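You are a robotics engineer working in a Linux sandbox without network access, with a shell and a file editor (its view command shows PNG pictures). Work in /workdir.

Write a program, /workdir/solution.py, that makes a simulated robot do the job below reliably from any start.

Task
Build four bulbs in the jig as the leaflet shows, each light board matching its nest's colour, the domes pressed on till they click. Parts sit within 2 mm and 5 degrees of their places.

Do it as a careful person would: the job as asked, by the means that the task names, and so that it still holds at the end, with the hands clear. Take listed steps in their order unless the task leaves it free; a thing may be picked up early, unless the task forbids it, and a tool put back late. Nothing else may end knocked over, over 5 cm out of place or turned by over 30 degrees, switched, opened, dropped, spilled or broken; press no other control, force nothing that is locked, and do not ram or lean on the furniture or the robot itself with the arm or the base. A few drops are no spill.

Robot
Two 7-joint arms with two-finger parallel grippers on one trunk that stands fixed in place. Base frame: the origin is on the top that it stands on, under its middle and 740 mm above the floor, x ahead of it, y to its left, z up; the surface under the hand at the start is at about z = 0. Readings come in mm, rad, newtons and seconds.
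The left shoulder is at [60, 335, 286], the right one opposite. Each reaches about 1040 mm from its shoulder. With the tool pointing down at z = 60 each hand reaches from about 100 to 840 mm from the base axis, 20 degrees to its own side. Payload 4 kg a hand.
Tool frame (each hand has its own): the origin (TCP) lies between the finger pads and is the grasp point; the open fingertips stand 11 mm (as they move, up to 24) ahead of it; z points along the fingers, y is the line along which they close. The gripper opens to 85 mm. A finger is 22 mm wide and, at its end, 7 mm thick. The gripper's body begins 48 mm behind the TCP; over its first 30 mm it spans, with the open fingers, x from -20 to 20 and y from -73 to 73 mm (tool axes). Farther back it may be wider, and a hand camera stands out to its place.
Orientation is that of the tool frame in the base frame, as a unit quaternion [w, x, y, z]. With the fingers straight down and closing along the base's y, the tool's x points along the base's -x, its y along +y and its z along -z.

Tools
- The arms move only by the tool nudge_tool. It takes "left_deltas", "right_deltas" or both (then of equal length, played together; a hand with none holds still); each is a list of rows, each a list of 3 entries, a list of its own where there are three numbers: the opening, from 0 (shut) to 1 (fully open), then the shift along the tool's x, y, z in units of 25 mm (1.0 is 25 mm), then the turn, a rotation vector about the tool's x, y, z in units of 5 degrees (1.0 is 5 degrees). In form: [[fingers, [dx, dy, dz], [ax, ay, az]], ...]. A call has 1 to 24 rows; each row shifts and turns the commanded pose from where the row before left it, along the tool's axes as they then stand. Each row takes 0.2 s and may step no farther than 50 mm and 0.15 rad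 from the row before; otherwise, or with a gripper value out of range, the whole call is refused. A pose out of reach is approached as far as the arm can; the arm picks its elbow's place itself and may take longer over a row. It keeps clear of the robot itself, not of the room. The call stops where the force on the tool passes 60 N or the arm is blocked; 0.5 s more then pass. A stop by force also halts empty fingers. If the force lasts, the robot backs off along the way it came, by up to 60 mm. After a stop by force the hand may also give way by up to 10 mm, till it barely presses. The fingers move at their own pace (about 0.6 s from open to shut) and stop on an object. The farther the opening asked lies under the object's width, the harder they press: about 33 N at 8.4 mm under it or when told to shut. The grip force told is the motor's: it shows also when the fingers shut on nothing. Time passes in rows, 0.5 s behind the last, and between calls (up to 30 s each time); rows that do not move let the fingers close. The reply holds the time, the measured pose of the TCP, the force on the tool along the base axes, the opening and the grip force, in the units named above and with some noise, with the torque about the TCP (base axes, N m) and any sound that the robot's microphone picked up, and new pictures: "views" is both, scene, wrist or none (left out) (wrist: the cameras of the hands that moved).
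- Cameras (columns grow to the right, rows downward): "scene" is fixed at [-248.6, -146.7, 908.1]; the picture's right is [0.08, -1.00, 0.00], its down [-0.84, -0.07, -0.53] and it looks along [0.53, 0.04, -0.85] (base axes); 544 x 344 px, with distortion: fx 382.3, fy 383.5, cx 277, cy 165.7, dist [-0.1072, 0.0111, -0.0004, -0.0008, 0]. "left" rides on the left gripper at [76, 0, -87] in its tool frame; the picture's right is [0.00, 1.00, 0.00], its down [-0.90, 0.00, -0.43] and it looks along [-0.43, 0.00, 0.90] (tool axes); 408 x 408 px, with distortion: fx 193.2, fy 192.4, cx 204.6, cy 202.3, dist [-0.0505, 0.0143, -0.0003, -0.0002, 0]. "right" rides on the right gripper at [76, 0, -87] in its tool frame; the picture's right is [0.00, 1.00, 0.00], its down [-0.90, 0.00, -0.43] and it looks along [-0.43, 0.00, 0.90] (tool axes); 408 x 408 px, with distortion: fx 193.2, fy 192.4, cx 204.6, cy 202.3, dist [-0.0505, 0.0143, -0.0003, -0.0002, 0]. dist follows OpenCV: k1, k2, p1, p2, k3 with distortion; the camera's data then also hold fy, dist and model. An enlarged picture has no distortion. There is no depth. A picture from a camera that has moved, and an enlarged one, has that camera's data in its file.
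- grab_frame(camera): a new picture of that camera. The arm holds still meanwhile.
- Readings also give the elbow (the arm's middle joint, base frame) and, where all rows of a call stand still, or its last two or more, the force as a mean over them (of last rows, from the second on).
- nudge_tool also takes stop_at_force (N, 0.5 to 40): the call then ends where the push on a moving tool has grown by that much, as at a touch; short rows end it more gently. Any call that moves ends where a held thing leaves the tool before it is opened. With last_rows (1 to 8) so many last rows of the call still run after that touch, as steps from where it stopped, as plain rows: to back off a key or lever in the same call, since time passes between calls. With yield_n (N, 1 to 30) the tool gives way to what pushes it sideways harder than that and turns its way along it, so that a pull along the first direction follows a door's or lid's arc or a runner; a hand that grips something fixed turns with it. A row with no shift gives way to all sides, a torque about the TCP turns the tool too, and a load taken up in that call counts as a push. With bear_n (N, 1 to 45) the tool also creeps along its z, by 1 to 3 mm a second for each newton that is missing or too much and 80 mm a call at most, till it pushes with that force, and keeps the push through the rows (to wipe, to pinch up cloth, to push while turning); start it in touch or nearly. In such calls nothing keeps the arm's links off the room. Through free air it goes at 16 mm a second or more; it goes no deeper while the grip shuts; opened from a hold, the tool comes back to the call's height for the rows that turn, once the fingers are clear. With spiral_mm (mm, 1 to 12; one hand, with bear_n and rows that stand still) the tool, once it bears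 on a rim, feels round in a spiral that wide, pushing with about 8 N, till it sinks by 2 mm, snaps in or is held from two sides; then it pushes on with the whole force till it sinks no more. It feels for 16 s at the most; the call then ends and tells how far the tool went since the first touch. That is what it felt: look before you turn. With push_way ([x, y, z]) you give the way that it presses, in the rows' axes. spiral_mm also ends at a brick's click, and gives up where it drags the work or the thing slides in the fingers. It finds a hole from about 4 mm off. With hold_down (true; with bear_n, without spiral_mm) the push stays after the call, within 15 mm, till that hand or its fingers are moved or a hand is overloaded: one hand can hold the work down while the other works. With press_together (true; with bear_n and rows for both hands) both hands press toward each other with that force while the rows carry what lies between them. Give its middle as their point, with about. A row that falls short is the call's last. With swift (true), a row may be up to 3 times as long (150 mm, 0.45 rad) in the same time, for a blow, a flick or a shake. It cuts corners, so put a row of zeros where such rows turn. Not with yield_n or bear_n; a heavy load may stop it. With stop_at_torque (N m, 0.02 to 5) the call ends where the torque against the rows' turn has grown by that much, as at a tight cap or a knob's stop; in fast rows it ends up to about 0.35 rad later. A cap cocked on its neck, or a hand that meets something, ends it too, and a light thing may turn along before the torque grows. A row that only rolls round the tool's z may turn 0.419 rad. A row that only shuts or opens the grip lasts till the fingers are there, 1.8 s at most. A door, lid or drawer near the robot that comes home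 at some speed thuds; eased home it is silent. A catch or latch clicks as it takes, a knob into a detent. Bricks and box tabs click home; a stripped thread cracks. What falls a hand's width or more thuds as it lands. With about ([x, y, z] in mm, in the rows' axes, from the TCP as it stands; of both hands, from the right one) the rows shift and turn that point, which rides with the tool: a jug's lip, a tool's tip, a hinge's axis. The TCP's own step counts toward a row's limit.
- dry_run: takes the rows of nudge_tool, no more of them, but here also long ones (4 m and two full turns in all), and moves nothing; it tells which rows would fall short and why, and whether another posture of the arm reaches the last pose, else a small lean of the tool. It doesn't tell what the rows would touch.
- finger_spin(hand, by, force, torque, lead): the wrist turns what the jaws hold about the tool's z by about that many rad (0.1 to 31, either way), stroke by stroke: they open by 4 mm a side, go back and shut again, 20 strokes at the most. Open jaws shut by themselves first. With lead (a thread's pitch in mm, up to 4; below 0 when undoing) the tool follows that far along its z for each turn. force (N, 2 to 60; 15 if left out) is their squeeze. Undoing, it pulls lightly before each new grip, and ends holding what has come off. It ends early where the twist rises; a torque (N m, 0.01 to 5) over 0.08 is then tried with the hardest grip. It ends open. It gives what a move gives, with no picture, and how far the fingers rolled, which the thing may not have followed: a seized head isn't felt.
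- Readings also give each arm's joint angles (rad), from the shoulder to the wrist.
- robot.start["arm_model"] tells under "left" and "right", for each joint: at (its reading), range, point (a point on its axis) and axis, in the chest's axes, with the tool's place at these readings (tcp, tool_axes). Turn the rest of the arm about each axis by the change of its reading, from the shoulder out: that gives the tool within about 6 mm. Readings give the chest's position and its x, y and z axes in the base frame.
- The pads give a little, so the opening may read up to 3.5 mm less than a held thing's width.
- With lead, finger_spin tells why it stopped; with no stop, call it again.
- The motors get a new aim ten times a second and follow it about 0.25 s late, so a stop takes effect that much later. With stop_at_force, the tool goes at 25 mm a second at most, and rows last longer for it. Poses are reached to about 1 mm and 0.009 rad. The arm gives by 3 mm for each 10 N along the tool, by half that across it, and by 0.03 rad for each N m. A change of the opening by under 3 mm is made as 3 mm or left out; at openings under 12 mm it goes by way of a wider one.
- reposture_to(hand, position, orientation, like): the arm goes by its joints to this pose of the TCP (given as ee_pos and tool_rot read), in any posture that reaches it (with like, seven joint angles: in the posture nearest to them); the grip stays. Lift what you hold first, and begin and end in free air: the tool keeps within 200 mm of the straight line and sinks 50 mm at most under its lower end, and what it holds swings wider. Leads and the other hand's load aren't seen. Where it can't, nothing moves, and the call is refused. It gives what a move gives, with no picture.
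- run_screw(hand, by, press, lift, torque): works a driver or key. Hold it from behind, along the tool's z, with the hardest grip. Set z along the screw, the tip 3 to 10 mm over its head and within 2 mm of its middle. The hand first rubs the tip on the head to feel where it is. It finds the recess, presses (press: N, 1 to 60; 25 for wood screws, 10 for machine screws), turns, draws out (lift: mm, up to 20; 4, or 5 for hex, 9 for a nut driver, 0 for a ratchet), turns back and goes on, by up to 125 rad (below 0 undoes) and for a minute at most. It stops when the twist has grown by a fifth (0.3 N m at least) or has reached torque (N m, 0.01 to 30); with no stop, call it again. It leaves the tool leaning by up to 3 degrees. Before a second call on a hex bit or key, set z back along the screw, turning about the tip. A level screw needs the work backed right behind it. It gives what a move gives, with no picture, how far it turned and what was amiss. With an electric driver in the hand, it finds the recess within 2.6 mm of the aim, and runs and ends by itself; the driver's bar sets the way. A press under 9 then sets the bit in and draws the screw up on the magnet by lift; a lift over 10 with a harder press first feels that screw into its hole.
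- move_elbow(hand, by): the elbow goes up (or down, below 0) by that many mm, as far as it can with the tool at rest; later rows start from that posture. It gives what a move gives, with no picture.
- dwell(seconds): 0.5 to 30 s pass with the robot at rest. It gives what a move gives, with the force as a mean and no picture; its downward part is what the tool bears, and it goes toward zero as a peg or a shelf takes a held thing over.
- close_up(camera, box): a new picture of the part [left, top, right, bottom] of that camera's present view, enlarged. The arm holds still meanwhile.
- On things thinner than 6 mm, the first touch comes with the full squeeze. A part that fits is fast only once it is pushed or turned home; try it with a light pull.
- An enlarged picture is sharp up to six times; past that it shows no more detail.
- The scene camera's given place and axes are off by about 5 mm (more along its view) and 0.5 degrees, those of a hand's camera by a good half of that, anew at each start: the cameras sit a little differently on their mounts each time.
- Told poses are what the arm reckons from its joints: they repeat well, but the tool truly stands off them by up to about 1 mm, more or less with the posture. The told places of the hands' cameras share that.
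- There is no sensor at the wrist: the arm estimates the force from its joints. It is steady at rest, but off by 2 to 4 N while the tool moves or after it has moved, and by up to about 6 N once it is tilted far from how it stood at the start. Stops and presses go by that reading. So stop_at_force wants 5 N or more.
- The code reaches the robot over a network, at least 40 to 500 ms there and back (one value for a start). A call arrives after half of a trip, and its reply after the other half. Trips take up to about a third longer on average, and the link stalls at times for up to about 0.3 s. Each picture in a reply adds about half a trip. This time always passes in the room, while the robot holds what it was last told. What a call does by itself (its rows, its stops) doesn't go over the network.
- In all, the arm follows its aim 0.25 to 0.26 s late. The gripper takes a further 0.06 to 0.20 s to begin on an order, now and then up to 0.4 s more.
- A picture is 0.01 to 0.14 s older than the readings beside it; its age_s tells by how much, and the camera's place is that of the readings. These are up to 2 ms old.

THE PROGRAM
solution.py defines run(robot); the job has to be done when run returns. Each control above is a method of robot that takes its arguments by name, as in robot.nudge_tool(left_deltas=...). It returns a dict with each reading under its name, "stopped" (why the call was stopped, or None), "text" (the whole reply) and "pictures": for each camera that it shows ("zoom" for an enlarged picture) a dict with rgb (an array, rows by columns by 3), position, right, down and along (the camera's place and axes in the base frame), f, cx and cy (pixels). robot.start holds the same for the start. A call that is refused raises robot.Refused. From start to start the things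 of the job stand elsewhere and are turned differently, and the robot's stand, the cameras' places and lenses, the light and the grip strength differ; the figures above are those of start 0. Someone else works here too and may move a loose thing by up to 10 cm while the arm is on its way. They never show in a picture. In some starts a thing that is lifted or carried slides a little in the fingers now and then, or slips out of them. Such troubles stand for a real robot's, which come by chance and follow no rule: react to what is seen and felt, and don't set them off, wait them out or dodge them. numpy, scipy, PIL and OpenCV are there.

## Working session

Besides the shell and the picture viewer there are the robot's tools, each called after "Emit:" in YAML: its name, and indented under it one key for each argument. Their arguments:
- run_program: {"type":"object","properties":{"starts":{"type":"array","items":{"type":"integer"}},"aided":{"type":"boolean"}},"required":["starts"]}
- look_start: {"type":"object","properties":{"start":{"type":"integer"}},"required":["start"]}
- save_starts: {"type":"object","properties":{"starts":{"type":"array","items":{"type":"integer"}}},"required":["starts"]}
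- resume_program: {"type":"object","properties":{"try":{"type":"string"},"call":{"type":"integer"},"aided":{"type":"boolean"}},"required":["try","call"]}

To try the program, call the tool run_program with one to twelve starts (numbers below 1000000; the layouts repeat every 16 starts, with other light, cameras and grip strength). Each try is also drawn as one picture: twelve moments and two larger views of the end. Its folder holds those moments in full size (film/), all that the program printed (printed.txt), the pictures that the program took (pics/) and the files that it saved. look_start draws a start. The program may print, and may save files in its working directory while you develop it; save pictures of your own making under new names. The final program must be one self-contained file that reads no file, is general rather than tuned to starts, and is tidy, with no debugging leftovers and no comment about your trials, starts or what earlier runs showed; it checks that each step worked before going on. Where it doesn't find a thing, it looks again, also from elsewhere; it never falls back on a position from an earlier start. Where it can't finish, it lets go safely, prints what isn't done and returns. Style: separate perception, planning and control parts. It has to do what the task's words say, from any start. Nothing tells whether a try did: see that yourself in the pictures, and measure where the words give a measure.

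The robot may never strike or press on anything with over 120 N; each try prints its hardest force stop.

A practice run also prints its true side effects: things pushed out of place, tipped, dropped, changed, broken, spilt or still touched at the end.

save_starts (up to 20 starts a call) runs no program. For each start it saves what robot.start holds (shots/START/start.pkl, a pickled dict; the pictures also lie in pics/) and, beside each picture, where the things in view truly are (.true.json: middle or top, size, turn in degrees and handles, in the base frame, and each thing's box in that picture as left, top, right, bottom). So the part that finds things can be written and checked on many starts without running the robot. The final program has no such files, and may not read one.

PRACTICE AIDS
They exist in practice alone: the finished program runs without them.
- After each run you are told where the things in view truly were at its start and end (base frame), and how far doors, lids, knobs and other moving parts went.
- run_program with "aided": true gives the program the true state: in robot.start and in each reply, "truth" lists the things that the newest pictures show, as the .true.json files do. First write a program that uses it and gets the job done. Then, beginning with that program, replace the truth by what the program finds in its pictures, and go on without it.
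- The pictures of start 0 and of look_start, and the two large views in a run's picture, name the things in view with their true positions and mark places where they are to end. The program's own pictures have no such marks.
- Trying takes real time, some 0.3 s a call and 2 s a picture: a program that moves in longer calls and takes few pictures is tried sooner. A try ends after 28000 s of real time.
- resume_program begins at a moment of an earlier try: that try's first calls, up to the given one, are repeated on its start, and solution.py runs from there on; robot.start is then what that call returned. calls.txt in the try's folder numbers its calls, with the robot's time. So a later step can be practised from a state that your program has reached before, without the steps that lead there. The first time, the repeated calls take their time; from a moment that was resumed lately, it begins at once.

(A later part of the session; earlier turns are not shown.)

Emit:
run_program:
  starts: [176,177,178,179,180,181,182,183,184,185,186,187]

```text
start 176: the program ran to its end; ended at 859 s after 416 calls; force stops 0; side effects: none; picture: runs/043_start176/film.png
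truly, at the start (base frame, mm): bulb housing middle [363.0, 26.0, 19.0], turned -38.0 degrees; lamp driver middle [145.0, -168.0, 20.0], turned -166.0 degrees; heat sink middle [207.0, -242.0, 7.0], turned 104.0 degrees; orange light board middle [543.0, -331.0, 7.0], turned 112.0 degrees; bulb housing middle [243.0, -34.0, 31.0], turned 42.0 degrees; lamp driver middle [84.0, -119.0, 20.0], turned 6.0 degrees; heat sink middle [275.0, -285.0, 7.0], turned -92.0 degrees; orange light board middle [591.0, -409.0, 7.0], turned -157.0 degrees; bulb housing middle [73.0, 154.0, 31.0], turned 31.0 degrees; lamp driver middle [209.0, -81.0, 20.0], turned 100.0 degrees; heat sink middle [386.0, -325.0, 7.0], turned -152.0 degrees; blue light board middle [304.0, -454.0, 7.0], turned -91.0 degrees; bulb housing middle [312.0, 179.0, 31.0], turned -57.0 degrees; lamp driver middle [333.0, 116.0, 20.0], turned 39.0 degrees; heat sink middle [552.0, -470.0, 7.0], turned -141.0 degrees; blue light board middle [442.0, -400.0, 7.0], turned -29.0 degrees
truly, at the end (base frame, mm): bulb housing middle [493.0, -228.0, 41.0], turned -180.0 degrees; orange light board middle [380.0, -114.0, 84.0], turned 128.0 degrees; bulb housing middle [324.0, -58.0, 41.0], turned 27.0 degrees; bulb housing middle [380.0, -115.0, 41.0], turned -29.0 degrees; lamp driver middle [437.0, -172.0, 44.0], turned 94.0 degrees; bulb housing middle [437.0, -171.0, 41.0], turned -71.0 degrees; lamp driver middle [493.0, -228.0, 44.0], turned 3.0 degrees; bulb dome middle [380.0, -115.0, 88.0], turned 48.0 degrees; bulb dome middle [493.0, -228.0, 88.0], turned 117.0 degrees; bulb dome middle [437.0, -171.0, 88.0], turned -134.0 degrees; bulb dome middle [324.0, -58.0, 88.0], turned -131.0 degrees
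Four bulbs are built.

start 177: the program ran to its end; ended at 962 s after 458 calls; force stops 0; side effects: none; picture: runs/043_start177/film.png
truly, at the start (base frame, mm): bulb housing middle [138.0, -246.0, 31.0], turned -35.0 degrees; lamp driver middle [93.0, -203.0, 20.0], turned 90.0 degrees; heat sink middle [323.0, 182.0, 7.0], turned -110.0 degrees; orange light board middle [584.0, -226.0, 7.0], turned -175.0 degrees; bulb housing middle [427.0, -69.0, 19.0], turned -80.0 degrees; lamp driver middle [272.0, -179.0, 20.0], turned 123.0 degrees; heat sink middle [111.0, -26.0, 7.0], turned -63.0 degrees; orange light board middle [795.0, -320.0, 7.0], turned 109.0 degrees; bulb housing middle [158.0, 178.0, 18.0], turned -164.0 degrees; lamp driver middle [188.0, -109.0, 20.0], turned 53.0 degrees; heat sink middle [348.0, -198.0, 7.0], turned -29.0 degrees; blue light board middle [247.0, -344.0, 7.0], turned 178.0 degrees; bulb housing middle [376.0, 67.0, 31.0], turned -22.0 degrees; lamp driver middle [279.0, -252.0, 20.0], turned -165.0 degrees; heat sink middle [365.0, -367.0, 7.0], turned 22.0 degrees; blue light board middle [545.0, -174.0, 7.0], turned -135.0 degrees
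truly, at the end (base frame, mm): bulb housing middle [324.0, -58.0, 41.0], turned -36.0 degrees; heat sink middle [437.0, -171.0, 73.0], turned -125.0 degrees; orange light board middle [381.0, -114.0, 84.0], turned -175.0 degrees; bulb housing middle [437.0, -171.0, 41.0], turned -16.0 degrees; orange light board middle [324.0, -58.0, 84.0], turned -146.0 degrees; bulb housing middle [494.0, -228.0, 41.0], turned 93.0 degrees; heat sink middle [380.0, -115.0, 73.0], turned -15.0 degrees; bulb housing middle [380.0, -115.0, 41.0], turned -52.0 degrees; blue light board middle [494.0, -229.0, 84.0], turned -135.0 degrees; bulb dome middle [437.0, -171.0, 88.0], turned 46.0 degrees; bulb dome middle [380.0, -115.0, 88.0], turned 83.0 degrees; bulb dome middle [324.0, -58.0, 88.0], turned 53.0 degrees; bulb dome middle [494.0, -228.0, 88.0], turned 69.0 degrees
Four bulbs are built.

start 178: the program ran to its end; ended at 886 s after 410 calls; force stops 0; side effects: none; picture: runs/043_start178/film.png
truly, at the start (base frame, mm): bulb housing middle [380.0, 261.0, 31.0], turned -56.0 degrees; lamp driver middle [246.0, -30.0, 20.0], turned 63.0 degrees; heat sink middle [201.0, -315.0, 7.0], turned -42.0 degrees; orange light board middle [676.0, -371.0, 7.0], turned -169.0 degrees; bulb housing middle [436.0, -88.0, 31.0], turned -114.0 degrees; lamp driver middle [73.0, -51.0, 20.0], turned 162.0 degrees; heat sink middle [245.0, -170.0, 7.0], turned -62.0 degrees; orange light board middle [394.0, -347.0, 7.0], turned -96.0 degrees; bulb housing middle [298.0, 6.0, 31.0], turned -23.0 degrees; lamp driver middle [286.0, -134.0, 20.0], turned -12.0 degrees; heat sink middle [128.0, -217.0, 7.0], turned -150.0 degrees; blue light board middle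 [738.0, -494.0, 7.0], turned 32.0 degrees; bulb housing middle [192.0, 263.0, 31.0], turned -101.0 degrees; lamp driver middle [497.0, -155.0, 20.0], turned 59.0 degrees; heat sink middle [295.0, -290.0, 7.0], turned -107.0 degrees; blue light board middle [651.0, -540.0, 7.0], turned -42.0 degrees
truly, at the end (base frame, mm): bulb housing middle [493.0, -228.0, 41.0], turned -130.0 degrees; lamp driver middle [380.0, -115.0, 44.0], turned 14.0 degrees; orange light board middle [324.0, -58.0, 84.0], turned -154.0 degrees; bulb housing middle [437.0, -171.0, 41.0], turned -105.0 degrees; heat sink middle [324.0, -58.0, 73.0], turned -47.0 degrees; bulb housing middle [324.0, -58.0, 41.0], turned -38.0 degrees; lamp driver middle [437.0, -172.0, 44.0], turned -29.0 degrees; bulb housing middle [380.0, -115.0, 41.0], turned -100.0 degrees; lamp driver middle [493.0, -228.0, 44.0], turned 37.0 degrees; bulb dome middle [380.0, -115.0, 88.0], turned -135.0 degrees; bulb dome middle [493.0, -228.0, 88.0], turned 14.0 degrees; bulb dome middle [437.0, -171.0, 88.0], turned 176.0 degrees; bulb dome middle [324.0, -58.0, 88.0], turned 118.0 degrees
Four bulbs are built.

start 179: the program ran to its end; ended at 940 s after 422 calls; force stops 0; side effects: none; picture: runs/043_start179/film.png
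truly, at the start (base frame, mm): bulb housing middle [314.0, 14.0, 31.0], turned 151.0 degrees; lamp driver middle [136.0, -94.0, 20.0], turned 119.0 degrees; heat sink middle [391.0, -331.0, 7.0], turned 141.0 degrees; orange light board middle [449.0, -109.0, 7.0], turned 155.0 degrees; bulb housing middle [105.0, 10.0, 31.0], turned -51.0 degrees; lamp driver middle [305.0, -203.0, 20.0], turned 164.0 degrees; heat sink middle [579.0, -268.0, 7.0], turned -26.0 degrees; orange light board middle [211.0, -277.0, 7.0], turned -73.0 degrees; bulb housing middle [225.0, -164.0, 31.0], turned 163.0 degrees; lamp driver middle [339.0, -248.0, 20.0], turned 170.0 degrees; heat sink middle [147.0, -231.0, 7.0], turned 165.0 degrees; blue light board middle [553.0, -351.0, 7.0], turned 148.0 degrees; bulb housing middle [32.0, 114.0, 31.0], turned -28.0 degrees; lamp driver middle [317.0, -140.0, 20.0], turned 78.0 degrees; heat sink middle [520.0, -301.0, 7.0], turned 57.0 degrees; blue light board middle [706.0, -452.0, 7.0], turned 53.0 degrees
truly, at the end (base frame, mm): bulb housing middle [324.0, -58.0, 41.0], turned 136.0 degrees; heat sink middle [437.0, -171.0, 73.0], turned -174.0 degrees; orange light board middle [323.0, -57.0, 84.0], turned -175.0 degrees; lamp driver middle [380.0, -115.0, 44.0], turned 176.0 degrees; heat sink middle [381.0, -115.0, 73.0], turned -12.0 degrees; bulb housing middle [494.0, -228.0, 41.0], turned -3.0 degrees; lamp driver middle [436.0, -171.0, 44.0], turned -178.0 degrees; blue light board middle [494.0, -228.0, 84.0], turned 178.0 degrees; bulb housing middle [437.0, -171.0, 41.0], turned -88.0 degrees; lamp driver middle [324.0, -57.0, 44.0], turned 99.0 degrees; heat sink middle [494.0, -228.0, 73.0], turned 72.0 degrees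; blue light board middle [437.0, -172.0, 84.0], turned 143.0 degrees; bulb dome middle [494.0, -228.0, 88.0], turned -149.0 degrees; bulb dome middle [380.0, -114.0, 88.0], turned -68.0 degrees; bulb dome middle [437.0, -171.0, 88.0], turned 101.0 degrees; bulb dome middle [324.0, -58.0, 88.0], turned 140.0 degrees
Four bulbs are built.

start 180: the program ran to its end; ended at 829 s after 415 calls; force stops 0; side effects: none; picture: runs/043_start180/film.png
truly, at the start (base frame, mm): bulb housing middle [183.0, -193.0, 31.0], turned 147.0 degrees; lamp driver middle [78.0, -117.0, 20.0], turned -140.0 degrees; heat sink middle [270.0, -212.0, 7.0], turned 172.0 degrees; orange light board middle [610.0, -340.0, 7.0], turned 114.0 degrees; bulb housing middle [243.0, -19.0, 21.0], turned 30.0 degrees; lamp driver middle [120.0, 200.0, 20.0], turned -118.0 degrees; heat sink middle [213.0, -115.0, 7.0], turned -57.0 degrees; orange light board middle [548.0, -536.0, 7.0], turned 60.0 degrees; bulb housing middle [363.0, 197.0, 31.0], turned -76.0 degrees; lamp driver middle [159.0, -30.0, 20.0], turned 78.0 degrees; heat sink middle [316.0, -295.0, 7.0], turned 4.0 degrees; blue light board middle [685.0, -370.0, 7.0], turned 30.0 degrees; bulb housing middle [287.0, 274.0, 31.0], turned 158.0 degrees; lamp driver middle [338.0, -194.0, 20.0], turned -22.0 degrees; heat sink middle [525.0, -448.0, 7.0], turned 147.0 degrees; blue light board middle [730.0, -229.0, 7.0], turned -7.0 degrees
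truly, at the end (base frame, mm): bulb housing middle [324.0, -58.0, 41.0], turned 177.0 degrees; heat sink middle [381.0, -115.0, 73.0], turned 171.0 degrees; orange light board middle [381.0, -115.0, 84.0], turned 144.0 degrees; bulb housing middle [381.0, -115.0, 41.0], turned 30.0 degrees; heat sink middle [324.0, -58.0, 73.0], turned -41.0 degrees; bulb housing middle [437.0, -171.0, 41.0], turned -150.0 degrees; blue light board middle [493.0, -227.0, 84.0], turned 75.0 degrees; bulb housing middle [494.0, -228.0, 41.0], turned 54.0 degrees; lamp driver middle [494.0, -228.0, 44.0], turned -42.0 degrees; bulb dome middle [381.0, -115.0, 88.0], turned -177.0 degrees; bulb dome middle [437.0, -171.0, 88.0], turned -103.0 degrees; bulb dome middle [324.0, -58.0, 88.0], turned -51.0 degrees; bulb dome middle [494.0, -228.0, 88.0], turned -92.0 degrees
Four bulbs are built.

start 181: the program ran to its end; ended at 931 s after 457 calls; force stops 0; side effects: none; picture: runs/043_start181/film.png
truly, at the start (base frame, mm): bulb housing middle [147.0, 89.0, 37.0], turned -43.0 degrees; lamp driver middle [208.0, -125.0, 20.0], turned -53.0 degrees; heat sink middle [317.0, -236.0, 7.0], turned -174.0 degrees; orange light board middle [535.0, -314.0, 7.0], turned -42.0 degrees; bulb housing middle [387.0, -36.0, 31.0], turned -83.0 degrees; lamp driver middle [388.0, -221.0, 20.0], turned -74.0 degrees; heat sink middle [157.0, -64.0, 7.0], turned -6.0 degrees; orange light board middle [581.0, -234.0, 7.0], turned -139.0 degrees; bulb housing middle [278.0, 154.0, 31.0], turned -55.0 degrees; heat sink middle [208.0, -224.0, 7.0], turned -11.0 degrees; blue light board middle [726.0, -217.0, 7.0], turned 148.0 degrees; bulb housing middle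 [317.0, 51.0, 31.0], turned 135.0 degrees; lamp driver middle [54.0, 54.0, 20.0], turned -146.0 degrees; heat sink middle [493.0, -430.0, 7.0], turned 109.0 degrees; blue light board middle [217.0, -343.0, 7.0], turned 109.0 degrees; bulb dome middle [458.0, -108.0, 22.0], turned 96.0 degrees
truly, at the end (base frame, mm): bulb housing middle [324.0, -58.0, 41.0], turned -102.0 degrees; lamp driver middle [381.0, -114.0, 44.0], turned -84.0 degrees; bulb housing middle [437.0, -171.0, 41.0], turned -112.0 degrees; heat sink middle [324.0, -57.0, 73.0], turned -20.0 degrees; orange light board middle [324.0, -57.0, 84.0], turned -124.0 degrees; bulb housing middle [380.0, -115.0, 41.0], turned -55.0 degrees; bulb housing middle [493.0, -228.0, 41.0], turned 120.0 degrees; bulb dome middle [437.0, -171.0, 88.0], turned 93.0 degrees; bulb dome middle [493.0, -228.0, 88.0], turned 18.0 degrees; bulb dome middle [380.0, -115.0, 88.0], turned 102.0 degrees; bulb dome middle [324.0, -58.0, 88.0], turned 78.0 degrees
Four bulbs are built.

start 182: the program ran to its end; ended at 809 s after 403 calls; force stops 0; side effects: none; picture: runs/043_start182/film.png
truly, at the start (base frame, mm): bulb housing middle [228.0, -158.0, 31.0], turned 143.0 degrees; lamp driver middle [152.0, -15.0, 20.0], turned 37.0 degrees; heat sink middle [482.0, -139.0, 7.0], turned -79.0 degrees; orange light board middle [758.0, -327.0, 7.0], turned 148.0 degrees; bulb housing middle [322.0, 20.0, 18.0], turned 150.0 degrees; lamp driver middle [248.0, -49.0, 20.0], turned -102.0 degrees; heat sink middle [290.0, -228.0, 7.0], turned 50.0 degrees; orange light board middle [535.0, -187.0, 7.0], turned 46.0 degrees; bulb housing middle [80.0, 151.0, 31.0], turned 144.0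 degrees; lamp driver middle [391.0, 206.0, 20.0], turned 71.0 degrees; heat sink middle [276.0, -416.0, 7.0], turned -26.0 degrees; blue light board middle [702.0, -248.0, 7.0], turned -138.0 degrees; bulb housing middle [385.0, -222.0, 31.0], turned 19.0 degrees; lamp driver middle [439.0, -267.0, 20.0], turned 34.0 degrees; heat sink middle [448.0, -365.0, 7.0], turned -115.0 degrees; blue light board middle [619.0, -476.0, 7.0], turned -172.0 degrees
truly, at the end (base frame, mm): bulb housing middle [494.0, -228.0, 41.0], turned 65.0 degrees; heat sink middle [324.0, -57.0, 73.0], turned -79.0 degrees; orange light board middle [325.0, -58.0, 84.0], turned -93.0 degrees; bulb housing middle [380.0, -115.0, 41.0], turned 121.0 degrees; lamp driver middle [324.0, -58.0, 44.0], turned -116.0 degrees; heat sink middle [381.0, -115.0, 73.0], turned 65.0 degrees; orange light board middle [381.0, -115.0, 84.0], turned 61.0 degrees; bulb housing middle [324.0, -58.0, 41.0], turned 69.0 degrees; lamp driver middle [437.0, -171.0, 44.0], turned 6.0 degrees; blue light board middle [438.0, -171.0, 84.0], turned -124.0 degrees; bulb housing middle [437.0, -171.0, 41.0], turned 34.0 degrees; lamp driver middle [494.0, -228.0, 44.0], turned 26.0 degrees; bulb dome middle [494.0, -228.0, 88.0], turned 88.0 degrees; bulb dome middle [324.0, -58.0, 88.0], turned -28.0 degrees; bulb dome middle [437.0, -171.0, 88.0], turned -115.0 degrees; bulb dome middle [380.0, -115.0, 88.0], turned -79.0 degrees
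Four bulbs are built.

start 183: the program ran to its end; ended at 759 s after 403 calls; force stops 0; side effects: none; picture: runs/043_start183/film.png
truly, at the start (base frame, mm): bulb housing middle [359.0, 204.0, 31.0], turned 101.0 degrees; heat sink middle [136.0, -19.0, 7.0], turned -21.0 degrees; orange light board middle [735.0, -210.0, 7.0], turned -39.0 degrees; bulb housing middle [274.0, 12.0, 31.0], turned 104.0 degrees; lamp driver middle [167.0, -179.0, 20.0], turned -54.0 degrees; heat sink middle [613.0, -310.0, 7.0], turned -86.0 degrees; orange light board middle [531.0, -409.0, 7.0], turned -119.0 degrees; bulb housing middle [357.0, -26.0, 31.0], turned 72.0 degrees; lamp driver middle [209.0, -193.0, 20.0], turned 124.0 degrees; heat sink middle [247.0, -308.0, 7.0], turned 78.0 degrees; blue light board middle [719.0, -422.0, 7.0], turned -169.0 degrees; bulb housing middle [260.0, -127.0, 31.0], turned 17.0 degrees; lamp driver middle [89.0, 179.0, 20.0], turned -169.0 degrees; heat sink middle [560.0, -201.0, 7.0], turned -106.0 degrees; blue light board middle [615.0, -395.0, 7.0], turned 49.0 degrees; bulb dome middle [356.0, -274.0, 22.0], turned -176.0 degrees
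truly, at the end (base frame, mm): bulb housing middle [493.0, -228.0, 41.0], turned 77.0 degrees; bulb housing middle [324.0, -58.0, 41.0], turned 90.0 degrees; heat sink middle [493.0, -228.0, 73.0], turned -86.0 degrees; bulb housing middle [380.0, -115.0, 41.0], turned 60.0 degrees; blue light board middle [492.0, -228.0, 84.0], turned -154.0 degrees; bulb housing middle [437.0, -171.0, 41.0], turned 2.0 degrees; heat sink middle [381.0, -114.0, 73.0], turned -107.0 degrees; bulb dome middle [380.0, -115.0, 88.0], turned -117.0 degrees; bulb dome middle [437.0, -171.0, 88.0], turned 3.0 degrees; bulb dome middle [324.0, -58.0, 88.0], turned -62.0 degrees; bulb dome middle [493.0, -228.0, 88.0], turned -104.0 degrees
Four bulbs are built.

start 184: the program ran to its end; ended at 830 s after 402 calls; force stops 0; side effects: none; picture: runs/043_start184/film.png
truly, at the start (base frame, mm): bulb housing middle [269.0, -175.0, 31.0], turned 136.0 degrees; lamp driver middle [58.0, 87.0, 20.0], turned -105.0 degrees; heat sink middle [328.0, 26.0, 7.0], turned -125.0 degrees; orange light board middle [493.0, -157.0, 7.0], turned -136.0 degrees; bulb housing middle [142.0, 190.0, 31.0], turned 130.0 degrees; lamp driver middle [281.0, -6.0, 20.0], turned -47.0 degrees; heat sink middle [134.0, -80.0, 7.0], turned 176.0 degrees; orange light board middle [221.0, -334.0, 7.0], turned -62.0 degrees; bulb housing middle [347.0, 220.0, 31.0], turned 2.0 degrees; lamp driver middle [485.0, -86.0, 20.0], turned -101.0 degrees; heat sink middle [497.0, -363.0, 7.0], turned 125.0 degrees; blue light board middle [663.0, -254.0, 7.0], turned 103.0 degrees; bulb housing middle [272.0, 88.0, 37.0], turned 66.0 degrees; lamp driver middle [152.0, -293.0, 20.0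], turned 159.0 degrees; heat sink middle [499.0, -474.0, 7.0], turned -17.0 degrees; blue light board middle [665.0, -520.0, 7.0], turned -85.0 degrees
truly, at the end (base frame, mm): bulb housing middle [437.0, -171.0, 41.0], turned 106.0 degrees; heat sink middle [324.0, -58.0, 73.0], turned -140.0 degrees; orange light board middle [324.0, -58.0, 84.0], turned -92.0 degrees; bulb housing middle [381.0, -115.0, 41.0], turned 130.0 degrees; lamp driver middle [323.0, -58.0, 44.0], turned -56.0 degrees; bulb housing middle [493.0, -228.0, 41.0], turned -68.0 degrees; lamp driver middle [437.0, -171.0, 44.0], turned -118.0 degrees; blue light board middle [493.0, -227.0, 84.0], turned 133.0 degrees; bulb housing middle [324.0, -58.0, 41.0], turned 51.0 degrees; bulb dome middle [437.0, -171.0, 88.0], turned 164.0 degrees; bulb dome middle [381.0, -115.0, 88.0], turned -78.0 degrees; bulb dome middle [493.0, -228.0, 88.0], turned -164.0 degrees; bulb dome middle [324.0, -58.0, 88.0], turned 19.0 degrees
Four bulbs are built.

start 185: the program ran to its end; ended at 963 s after 411 calls; force stops 0; side effects: none; picture: runs/043_start185/film.png
truly, at the start (base frame, mm): bulb housing middle [81.0, 146.0, 31.0], turned 123.0 degrees; lamp driver middle [130.0, -215.0, 20.0], turned -17.0 degrees; heat sink middle [255.0, -403.0, 7.0], turned -112.0 degrees; orange light board middle [590.0, -289.0, 7.0], turned 44.0 degrees; bulb housing middle [220.0, -118.0, 31.0], turned -129.0 degrees; lamp driver middle [27.0, -134.0, 20.0], turned 176.0 degrees; heat sink middle [514.0, -164.0, 7.0], turned -48.0 degrees; orange light board middle [478.0, -580.0, 7.0], turned -149.0 degrees; bulb housing middle [345.0, 229.0, 31.0], turned 15.0 degrees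; lamp driver middle [371.0, -197.0, 20.0], turned 143.0 degrees; heat sink middle [504.0, -497.0, 7.0], turned 169.0 degrees; blue light board middle [580.0, -422.0, 7.0], turned -91.0 degrees; bulb housing middle [393.0, -46.0, 18.0], turned -137.0 degrees; lamp driver middle [78.0, -56.0, 20.0], turned 21.0 degrees; heat sink middle [269.0, -283.0, 7.0], turned -132.0 degrees; blue light board middle [759.0, -324.0, 7.0], turned 177.0 degrees
truly, at the end (base frame, mm): bulb housing middle [380.0, -114.0, 41.0], turned 33.0 degrees; orange light board middle [323.0, -59.0, 84.0], turned 88.0 degrees; bulb housing middle [324.0, -58.0, 41.0], turned -130.0 degrees; heat sink middle [324.0, -58.0, 73.0], turned -49.0 degrees; bulb housing middle [437.0, -171.0, 41.0], turned -60.0 degrees; lamp driver middle [437.0, -171.0, 44.0], turned 142.0 degrees; bulb housing middle [494.0, -228.0, 41.0], turned 104.0 degrees; blue light board middle [437.0, -172.0, 84.0], turned 177.0 degrees; bulb dome middle [380.0, -114.0, 88.0], turned -79.0 degrees; bulb dome middle [324.0, -58.0, 88.0], turned -63.0 degrees; bulb dome middle [494.0, -228.0, 88.0], turned 156.0 degrees; bulb dome middle [437.0, -171.0, 88.0], turned -92.0 degrees
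Four bulbs are built.

start 186: the program ran to its end; ended at 842 s after 407 calls; force stops 0; side effects: none; picture: runs/043_start186/film.png
truly, at the start (base frame, mm): bulb housing middle [190.0, 27.0, 37.0], turned -66.0 degrees; heat sink middle [312.0, -364.0, 7.0], turned 76.0 degrees; orange light board middle [438.0, -335.0, 7.0], turned 64.0 degrees; bulb housing middle [213.0, -88.0, 31.0], turned -44.0 degrees; lamp driver middle [60.0, -61.0, 20.0], turned 78.0 degrees; heat sink middle [401.0, -273.0, 7.0], turned 139.0 degrees; orange light board middle [602.0, -271.0, 7.0], turned 38.0 degrees; bulb housing middle [132.0, 194.0, 31.0], turned -55.0 degrees; lamp driver middle [277.0, -7.0, 20.0], turned -102.0 degrees; heat sink middle [136.0, -150.0, 7.0], turned 95.0 degrees; blue light board middle [781.0, -455.0, 7.0], turned -55.0 degrees; bulb housing middle [371.0, -42.0, 31.0], turned 169.0 degrees; lamp driver middle [160.0, -247.0, 20.0], turned -77.0 degrees; heat sink middle [349.0, -223.0, 7.0], turned -107.0 degrees; blue light board middle [711.0, -257.0, 7.0], turned -88.0 degrees; bulb dome middle [600.0, -465.0, 22.0], turned -154.0 degrees
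truly, at the end (base frame, mm): bulb housing middle [324.0, -58.0, 41.0], turned -112.0 degrees; heat sink middle [493.0, -228.0, 73.0], turned 121.0 degrees; orange light board middle [380.0, -114.0, 84.0], turned 124.0 degrees; bulb housing middle [437.0, -171.0, 41.0], turned -104.0 degrees; heat sink middle [437.0, -171.0, 73.0], turned 139.0 degrees; orange light board middle [324.0, -58.0, 84.0], turned 68.0 degrees; bulb housing middle [494.0, -228.0, 41.0], turned -54.0 degrees; lamp driver middle [380.0, -115.0, 44.0], turned -129.0 degrees; blue light board middle [436.0, -171.0, 84.0], turned -70.0 degrees; bulb housing middle [380.0, -115.0, 41.0], turned 153.0 degrees; heat sink middle [381.0, -114.0, 73.0], turned -107.0 degrees; blue light board middle [493.0, -228.0, 84.0], turned -132.0 degrees; bulb dome middle [380.0, -115.0, 88.0], turned -139.0 degrees; bulb dome middle [437.0, -171.0, 88.0], turned 2.0 degrees; bulb dome middle [494.0, -228.0, 88.0], turned -165.0 degrees; bulb dome middle [324.0, -58.0, 88.0], turned 122.0 degrees
Four bulbs are built.

start 187: the program ran to its end; ended at 1294 s after 524 calls; force stops 0; side effects: none; picture: runs/043_start187/film.png
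truly, at the start (base frame, mm): heat sink middle [275.0, -241.0, 7.0], turned -117.0 degrees; orange light board middle [515.0, -220.0, 7.0], turned -159.0 degrees; bulb housing middle [175.0, -343.0, 31.0], turned 65.0 degrees; lamp driver middle [124.0, -74.0, 20.0], turned -42.0 degrees; heat sink middle [350.0, -335.0, 7.0], turned 37.0 degrees; orange light board middle [657.0, -475.0, 7.0], turned -105.0 degrees; bulb housing middle [251.0, 25.0, 31.0], turned -148.0 degrees; lamp driver middle [347.0, -72.0, 20.0], turned 41.0 degrees; heat sink middle [321.0, -515.0, 7.0], turned 32.0 degrees; blue light board middle [398.0, -601.0, 7.0], turned -139.0 degrees; bulb housing middle [285.0, 199.0, 31.0], turned 143.0 degrees; lamp driver middle [205.0, -193.0, 20.0], turned -124.0 degrees; heat sink middle [569.0, -425.0, 7.0], turned -48.0 degrees; blue light board middle [435.0, -394.0, 7.0], turned 64.0 degrees; bulb dome middle [745.0, -174.0, 22.0], turned 173.0 degrees; bulb dome middle [269.0, -417.0, 22.0], turned -31.0 degrees
truly, at the end (base frame, mm): bulb housing middle [310.0, -115.0, 41.0], turned -90.0 degrees; heat sink middle [367.0, -171.0, 73.0], turned -117.0 degrees; orange light board middle [310.0, -115.0, 84.0], turned -144.0 degrees; bulb housing middle [423.0, -228.0, 41.0], turned 80.0 degrees; bulb housing middle [253.0, -58.0, 41.0], turned -161.0 degrees; lamp driver middle [422.0, -228.0, 44.0], turned 26.0 degrees; bulb housing middle [366.0, -171.0, 41.0], turned 83.0 degrees; lamp driver middle [366.0, -171.0, 44.0], turned -93.0 degrees; bulb dome middle [253.0, -58.0, 88.0], turned -79.0 degrees; bulb dome middle [310.0, -115.0, 88.0], turned -30.0 degrees; bulb dome middle [423.0, -228.0, 88.0], turned 56.0 degrees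; bulb dome middle [366.0, -171.0, 88.0], turned 58.0 degrees
Four bulbs are built.
```

```bash
cd /workdir; md5sum solution.py /tmp/solution_043.py; wc -l solution.py; ls runs | tail -15; for d in runs/043_*; do echo "== $d"; cat $d/printed.txt | tail -5; tail -1 $d/calls.txt | cut -c1-120; done
```

```text
84dc023157b2d2fb53c14dd14270fe60  solution.py
84dc023157b2d2fb53c14dd14270fe60  /tmp/solution_043.py
2404 solution.py
040_start164
041_start140
042_start140
043_start176
043_start177
043_start178
043_start179
043_start180
043_start181
043_start182
043_start183
043_start184
043_start185
043_start186
043_start187
== runs/043_start176
Four bulbs are built.
416 859.0 s reposture_to
== runs/043_start177
Four bulbs are built.
456 961.8 s reposture_to
== runs/043_start178
Four bulbs are built.
410 886.0 s reposture_to
== runs/043_start179
Four bulbs are built.
422 939.7 s reposture_to
== runs/043_start180
Four bulbs are built.
415 829.0 s reposture_to
== runs/043_start181
Four bulbs are built.
457 930.6 s reposture_to
== runs/043_start182
Four bulbs are built.
403 808.7 s reposture_to
== runs/043_start183
Four bulbs are built.
403 759.0 s reposture_to
== runs/043_start184
Four bulbs are built.
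401 829.5 s reposture_to
== runs/043_start185
Four bulbs are built.
411 963.2 s reposture_to
== runs/043_start186
Four bulbs are built.
407 841.8 s reposture_to
== runs/043_start187
Four bulbs are built.
524 1294.2 s reposture_to
```

View /workdir/runs/043_start187/film.png

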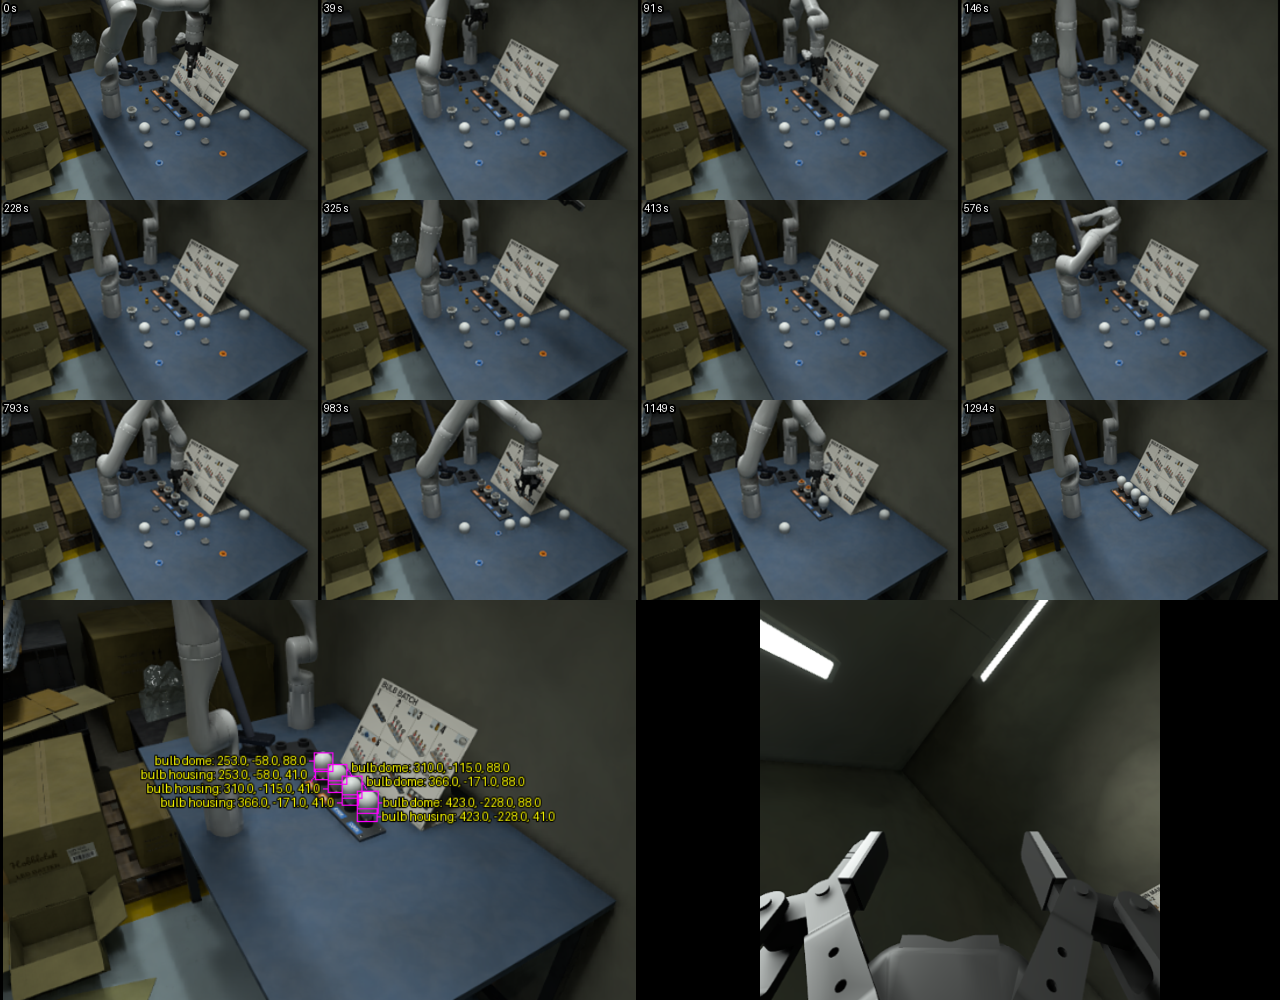

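Emit:
run_program:
  starts: [188,189,190,191]

```text
start 188: the program ran to its end; ended at 763 s after 402 calls; force stops 0; side effects: none; picture: runs/044_start188/film.png
truly, at the start (base frame, mm): bulb housing middle [180.0, 52.0, 37.0], turned -47.0 degrees; lamp driver middle [271.0, 297.0, 20.0], turned -7.0 degrees; heat sink middle [399.0, -268.0, 7.0], turned -42.0 degrees; orange light board middle [385.0, -436.0, 7.0], turned 99.0 degrees; bulb housing middle [169.0, -115.0, 31.0], turned -143.0 degrees; lamp driver middle [111.0, 189.0, 20.0], turned 3.0 degrees; heat sink middle [523.0, -174.0, 7.0], turned 48.0 degrees; orange light board middle [653.0, -553.0, 7.0], turned -86.0 degrees; bulb housing middle [63.0, 121.0, 31.0], turned 117.0 degrees; lamp driver middle [97.0, -69.0, 20.0], turned -95.0 degrees; heat sink middle [233.0, -216.0, 7.0], turned -147.0 degrees; blue light board middle [750.0, -195.0, 7.0], turned 26.0 degrees; bulb housing middle [465.0, -91.0, 31.0], turned -149.0 degrees; lamp driver middle [409.0, -60.0, 20.0], turned 96.0 degrees; heat sink middle [311.0, -149.0, 7.0], turned -151.0 degrees; blue light board middle [669.0, -241.0, 7.0], turned -54.0 degrees
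truly, at the end (base frame, mm): bulb housing middle [324.0, -58.0, 41.0], turned -91.0 degrees; heat sink middle [437.0, -171.0, 73.0], turned -26.0 degrees; bulb housing middle [493.0, -228.0, 41.0], turned 128.0 degrees; heat sink middle [494.0, -228.0, 73.0], turned 34.0 degrees; bulb housing middle [380.0, -115.0, 41.0], turned 43.0 degrees; bulb housing middle [437.0, -171.0, 41.0], turned -141.0 degrees; lamp driver middle [437.0, -172.0, 44.0], turned 91.0 degrees; heat sink middle [324.0, -58.0, 73.0], turned -151.0 degrees; blue light board middle [494.0, -228.0, 84.0], turned -79.0 degrees; bulb dome middle [380.0, -115.0, 88.0], turned 59.0 degrees; bulb dome middle [493.0, -228.0, 88.0], turned -73.0 degrees; bulb dome middle [437.0, -171.0, 88.0], turned 108.0 degrees; bulb dome middle [324.0, -58.0, 88.0], turned 176.0 degrees
Four bulbs are built.

start 189: the program ran to its end; ended at 947 s after 448 calls; force stops 0; side effects: none; picture: runs/044_start189/film.png
truly, at the start (base frame, mm): bulb housing middle [215.0, -305.0, 31.0], turned 127.0 degrees; lamp driver middle [104.0, 109.0, 20.0], turned 23.0 degrees; heat sink middle [386.0, -45.0, 7.0], turned 66.0 degrees; orange light board middle [750.0, -295.0, 7.0], turned 55.0 degrees; bulb housing middle [264.0, 6.0, 37.0], turned -12.0 degrees; lamp driver middle [392.0, 175.0, 20.0], turned -96.0 degrees; heat sink middle [534.0, -183.0, 7.0], turned -61.0 degrees; orange light board middle [670.0, -292.0, 7.0], turned -49.0 degrees; bulb housing middle [269.0, 104.0, 37.0], turned 134.0 degrees; lamp driver middle [303.0, -184.0, 20.0], turned -141.0 degrees; heat sink middle [569.0, -323.0, 7.0], turned -7.0 degrees; blue light board middle [370.0, -219.0, 7.0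], turned 66.0 degrees; bulb housing middle [147.0, -169.0, 31.0], turned -51.0 degrees; lamp driver middle [218.0, -133.0, 20.0], turned -109.0 degrees; heat sink middle [327.0, -306.0, 7.0], turned -51.0 degrees; blue light board middle [687.0, -373.0, 7.0], turned 92.0 degrees
truly, at the end (base frame, mm): bulb housing middle [494.0, -228.0, 41.0], turned 157.0 degrees; heat sink middle [380.0, -114.0, 73.0], turned 66.0 degrees; orange light board middle [323.0, -57.0, 84.0], turned 26.0 degrees; bulb housing middle [380.0, -115.0, 41.0], turned -3.0 degrees; heat sink middle [436.0, -171.0, 73.0], turned -45.0 degrees; orange light board middle [379.0, -114.0, 84.0], turned 34.0 degrees; bulb housing middle [437.0, -171.0, 41.0], turned 89.0 degrees; lamp driver middle [494.0, -228.0, 44.0], turned 180.0 degrees; heat sink middle [493.0, -228.0, 73.0], turned -7.0 degrees; blue light board middle [436.0, -171.0, 84.0], turned 66.0 degrees; heat sink middle [324.0, -57.0, 73.0], turned -36.0 degrees; blue light board middle [494.0, -228.0, 84.0], turned 106.0 degrees; bulb dome middle [494.0, -228.0, 88.0], turned -142.0 degrees; bulb dome middle [324.0, -58.0, 88.0], turned -117.0 degrees; bulb dome middle [380.0, -115.0, 88.0], turned 45.0 degrees; bulb dome middle [437.0, -171.0, 88.0], turned -64.0 degrees
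Four bulbs are built.

start 190: the program ran to its end; ended at 929 s after 420 calls; force stops 0; side effects: none; picture: runs/044_start190/film.png
truly, at the start (base frame, mm): bulb housing middle [397.0, -86.0, 19.0], turned -28.0 degrees; lamp driver middle [288.0, -195.0, 20.0], turned -152.0 degrees; heat sink middle [329.0, -479.0, 7.0], turned 69.0 degrees; orange light board middle [354.0, -334.0, 7.0], turned 113.0 degrees; bulb housing middle [217.0, -75.0, 31.0], turned -60.0 degrees; lamp driver middle [298.0, -43.0, 20.0], turned 6.0 degrees; heat sink middle [544.0, -366.0, 7.0], turned -88.0 degrees; orange light board middle [638.0, -320.0, 7.0], turned 57.0 degrees; bulb housing middle [288.0, 209.0, 31.0], turned 132.0 degrees; lamp driver middle [239.0, -164.0, 20.0], turned 149.0 degrees; heat sink middle [480.0, -181.0, 7.0], turned -149.0 degrees; blue light board middle [487.0, -451.0, 7.0], turned 144.0 degrees; bulb housing middle [59.0, -156.0, 31.0], turned 118.0 degrees; lamp driver middle [106.0, 173.0, 20.0], turned -34.0 degrees; heat sink middle [279.0, -267.0, 7.0], turned 45.0 degrees; blue light board middle [548.0, -264.0, 7.0], turned 148.0 degrees
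truly, at the end (base frame, mm): bulb housing middle [458.0, -263.0, 41.0], turned 34.0 degrees; orange light board middle [345.0, -150.0, 84.0], turned 158.0 degrees; bulb housing middle [345.0, -150.0, 41.0], turned -105.0 degrees; heat sink middle [345.0, -150.0, 73.0], turned -88.0 degrees; orange light board middle [289.0, -93.0, 84.0], turned 132.0 degrees; bulb housing middle [402.0, -207.0, 41.0], turned 72.0 degrees; heat sink middle [288.0, -93.0, 73.0], turned -134.0 degrees; blue light board middle [459.0, -264.0, 84.0], turned -173.0 degrees; bulb housing middle [288.0, -93.0, 41.0], turned 147.0 degrees; blue light board middle [403.0, -207.0, 84.0], turned 178.0 degrees; bulb dome middle [402.0, -207.0, 88.0], turned 100.0 degrees; bulb dome middle [458.0, -263.0, 88.0], turned 64.0 degrees; bulb dome middle [288.0, -93.0, 88.0], turned 68.0 degrees; bulb dome middle [345.0, -150.0, 88.0], turned -22.0 degrees
Four bulbs are built.

start 191: the program ran to its end; ended at 847 s after 409 calls; force stops 0; side effects: none; picture: runs/044_start191/film.png
truly, at the start (base frame, mm): bulb housing middle [369.0, -38.0, 31.0], turned -103.0 degrees; lamp driver middle [162.0, -239.0, 20.0], turned -62.0 degrees; heat sink middle [212.0, -197.0, 7.0], turned 166.0 degrees; orange light board middle [688.0, -429.0, 7.0], turned -177.0 degrees; bulb housing middle [479.0, -122.0, 31.0], turned -78.0 degrees; heat sink middle [275.0, -356.0, 7.0], turned 84.0 degrees; orange light board middle [672.0, -326.0, 7.0], turned 172.0 degrees; bulb housing middle [283.0, 219.0, 31.0], turned -23.0 degrees; lamp driver middle [124.0, -111.0, 20.0], turned 100.0 degrees; heat sink middle [547.0, -172.0, 7.0], turned 156.0 degrees; blue light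 board middle [299.0, -247.0, 7.0], turned 15.0 degrees; bulb housing middle [225.0, -84.0, 31.0], turned -44.0 degrees; lamp driver middle [360.0, -220.0, 20.0], turned -11.0 degrees; heat sink middle [541.0, -557.0, 7.0], turned 65.0 degrees; blue light board middle [851.0, -239.0, 7.0], turned -61.0 degrees; bulb dome middle [421.0, -366.0, 22.0], turned 44.0 degrees
truly, at the end (base frame, mm): bulb housing middle [380.0, -114.0, 41.0], turned -119.0 degrees; orange light board middle [324.0, -58.0, 84.0], turned -176.0 degrees; bulb housing middle [494.0, -228.0, 41.0], turned -93.0 degrees; orange light board middle [381.0, -115.0, 84.0], turned -143.0 degrees; bulb housing middle [437.0, -171.0, 41.0], turned -98.0 degrees; heat sink middle [437.0, -170.0, 73.0], turned 171.0 degrees; blue light board middle [437.0, -171.0, 84.0], turned 38.0 degrees; bulb housing middle [324.0, -58.0, 41.0], turned -44.0 degrees; lamp driver middle [437.0, -171.0, 44.0], turned -1.0 degrees; bulb dome middle [494.0, -228.0, 88.0], turned 61.0 degrees; bulb dome middle [437.0, -171.0, 88.0], turned -53.0 degrees; bulb dome middle [324.0, -58.0, 88.0], turned -41.0 degrees; bulb dome middle [380.0, -114.0, 88.0], turned -98.0 degrees
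Four bulbs are built.
```

View /workdir/runs/044_start189/film.png

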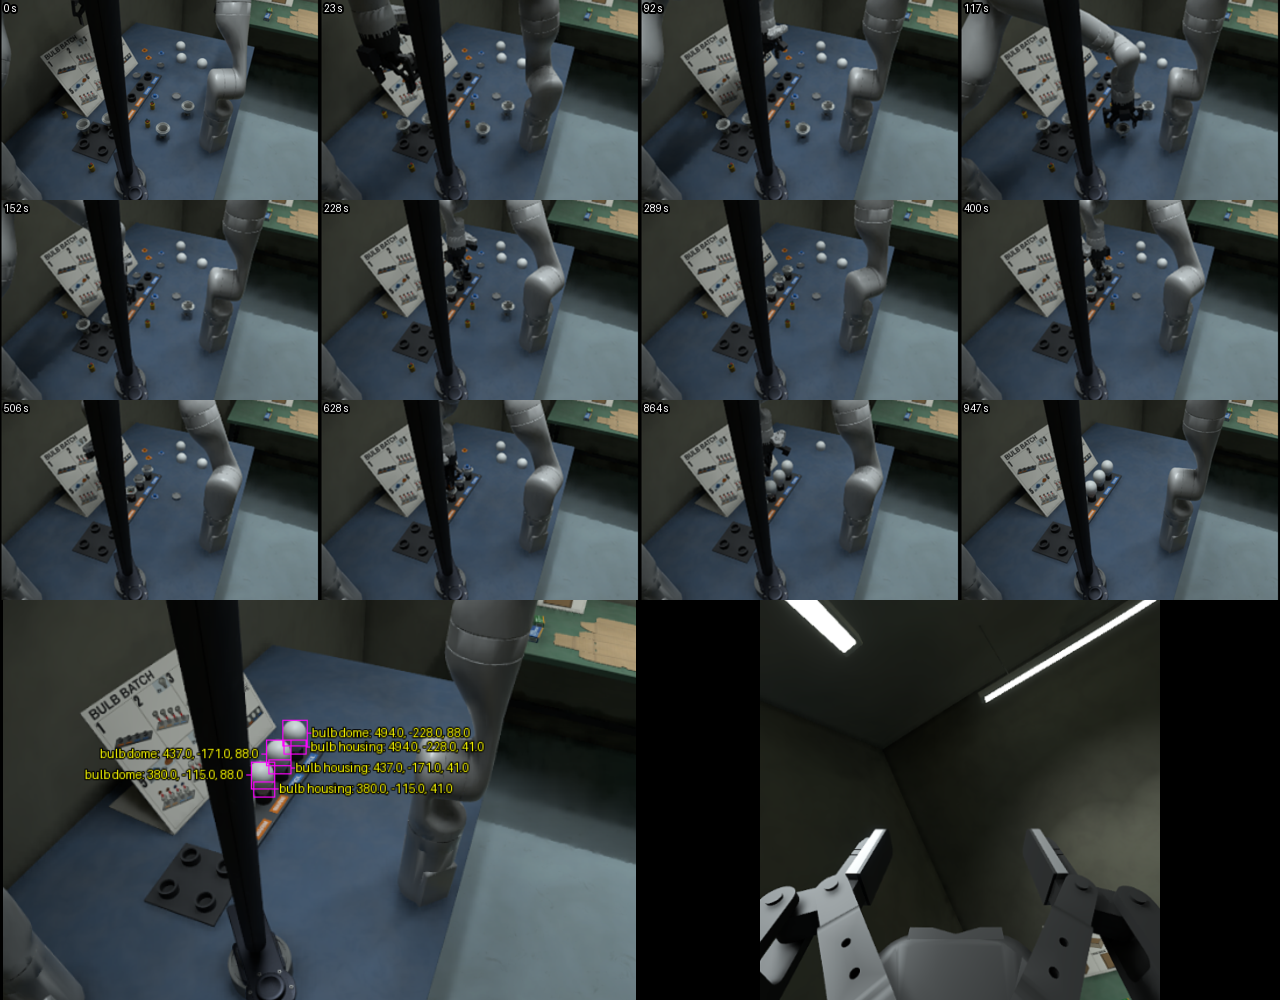

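```bash
cd /workdir; md5sum solution.py; ls runs/044_start189/film; cat > /tmp/ends.py <<'E'
import glob
from PIL import Image, ImageDraw
ds=sorted(glob.glob('runs/043_start*'))+sorted(glob.glob('runs/044_start*'))
W,H=480,300
sheet=Image.new('RGB',(W*4,H*4))
for i,d in enumerate(ds):
    im=Image.open(d+'/film.png').convert('RGB').crop((0,600,640,1000)).resize((W,H))
    ImageDraw.Draw(im).text((4,4),d[-3:],fill=(255,255,255))
    sheet.paste(im,((i%4)*W,(i//4)*H))
sheet.save('/tmp/ends_final.png')
E
python3 /tmp/ends.py; for d in runs/043_* runs/044_*; do echo -n "$d: "; awk '{print $4}' $d/calls.txt | sort | uniq -c | tr '\n' ' '; echo; done
```

```text
84dc023157b2d2fb53c14dd14270fe60  solution.py
00_0s.png
01_23s.png
02_92s.png
03_117s.png
04_152s.png
05_228s.png
06_289s.png
07_400s.png
08_506s.png
09_628s.png
10_864s.png
11_947s.png
runs/043_start176:      72 close_up     250 nudge_tool      94 reposture_to 
runs/043_start177:      74 close_up     261 nudge_tool     121 reposture_to 
runs/043_start178:      71 close_up     242 nudge_tool      97 reposture_to 
runs/043_start179:      73 close_up     255 nudge_tool      94 reposture_to 
runs/043_start180:      70 close_up     237 nudge_tool     108 reposture_to 
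runs/043_start181:      80 close_up     268 nudge_tool     109 reposture_to 
runs/043_start182:      70 close_up     241 nudge_tool      92 reposture_to 
runs/043_start183:      70 close_up     239 nudge_tool      94 reposture_to 
runs/043_start184:      70 close_up     240 nudge_tool      91 reposture_to 
runs/043_start185:      70 close_up     240 nudge_tool     101 reposture_to 
runs/043_start186:      70 close_up     239 nudge_tool      98 reposture_to 
runs/043_start187:      95 close_up     239 nudge_tool     190 reposture_to 
runs/044_start188:      70 close_up     239 nudge_tool      93 reposture_to 
runs/044_start189:      80 close_up     266 nudge_tool     102 reposture_to 
runs/044_start190:      71 close_up     245 nudge_tool     103 reposture_to 
runs/044_start191:      70 close_up     240 nudge_tool      99 reposture_to 
```

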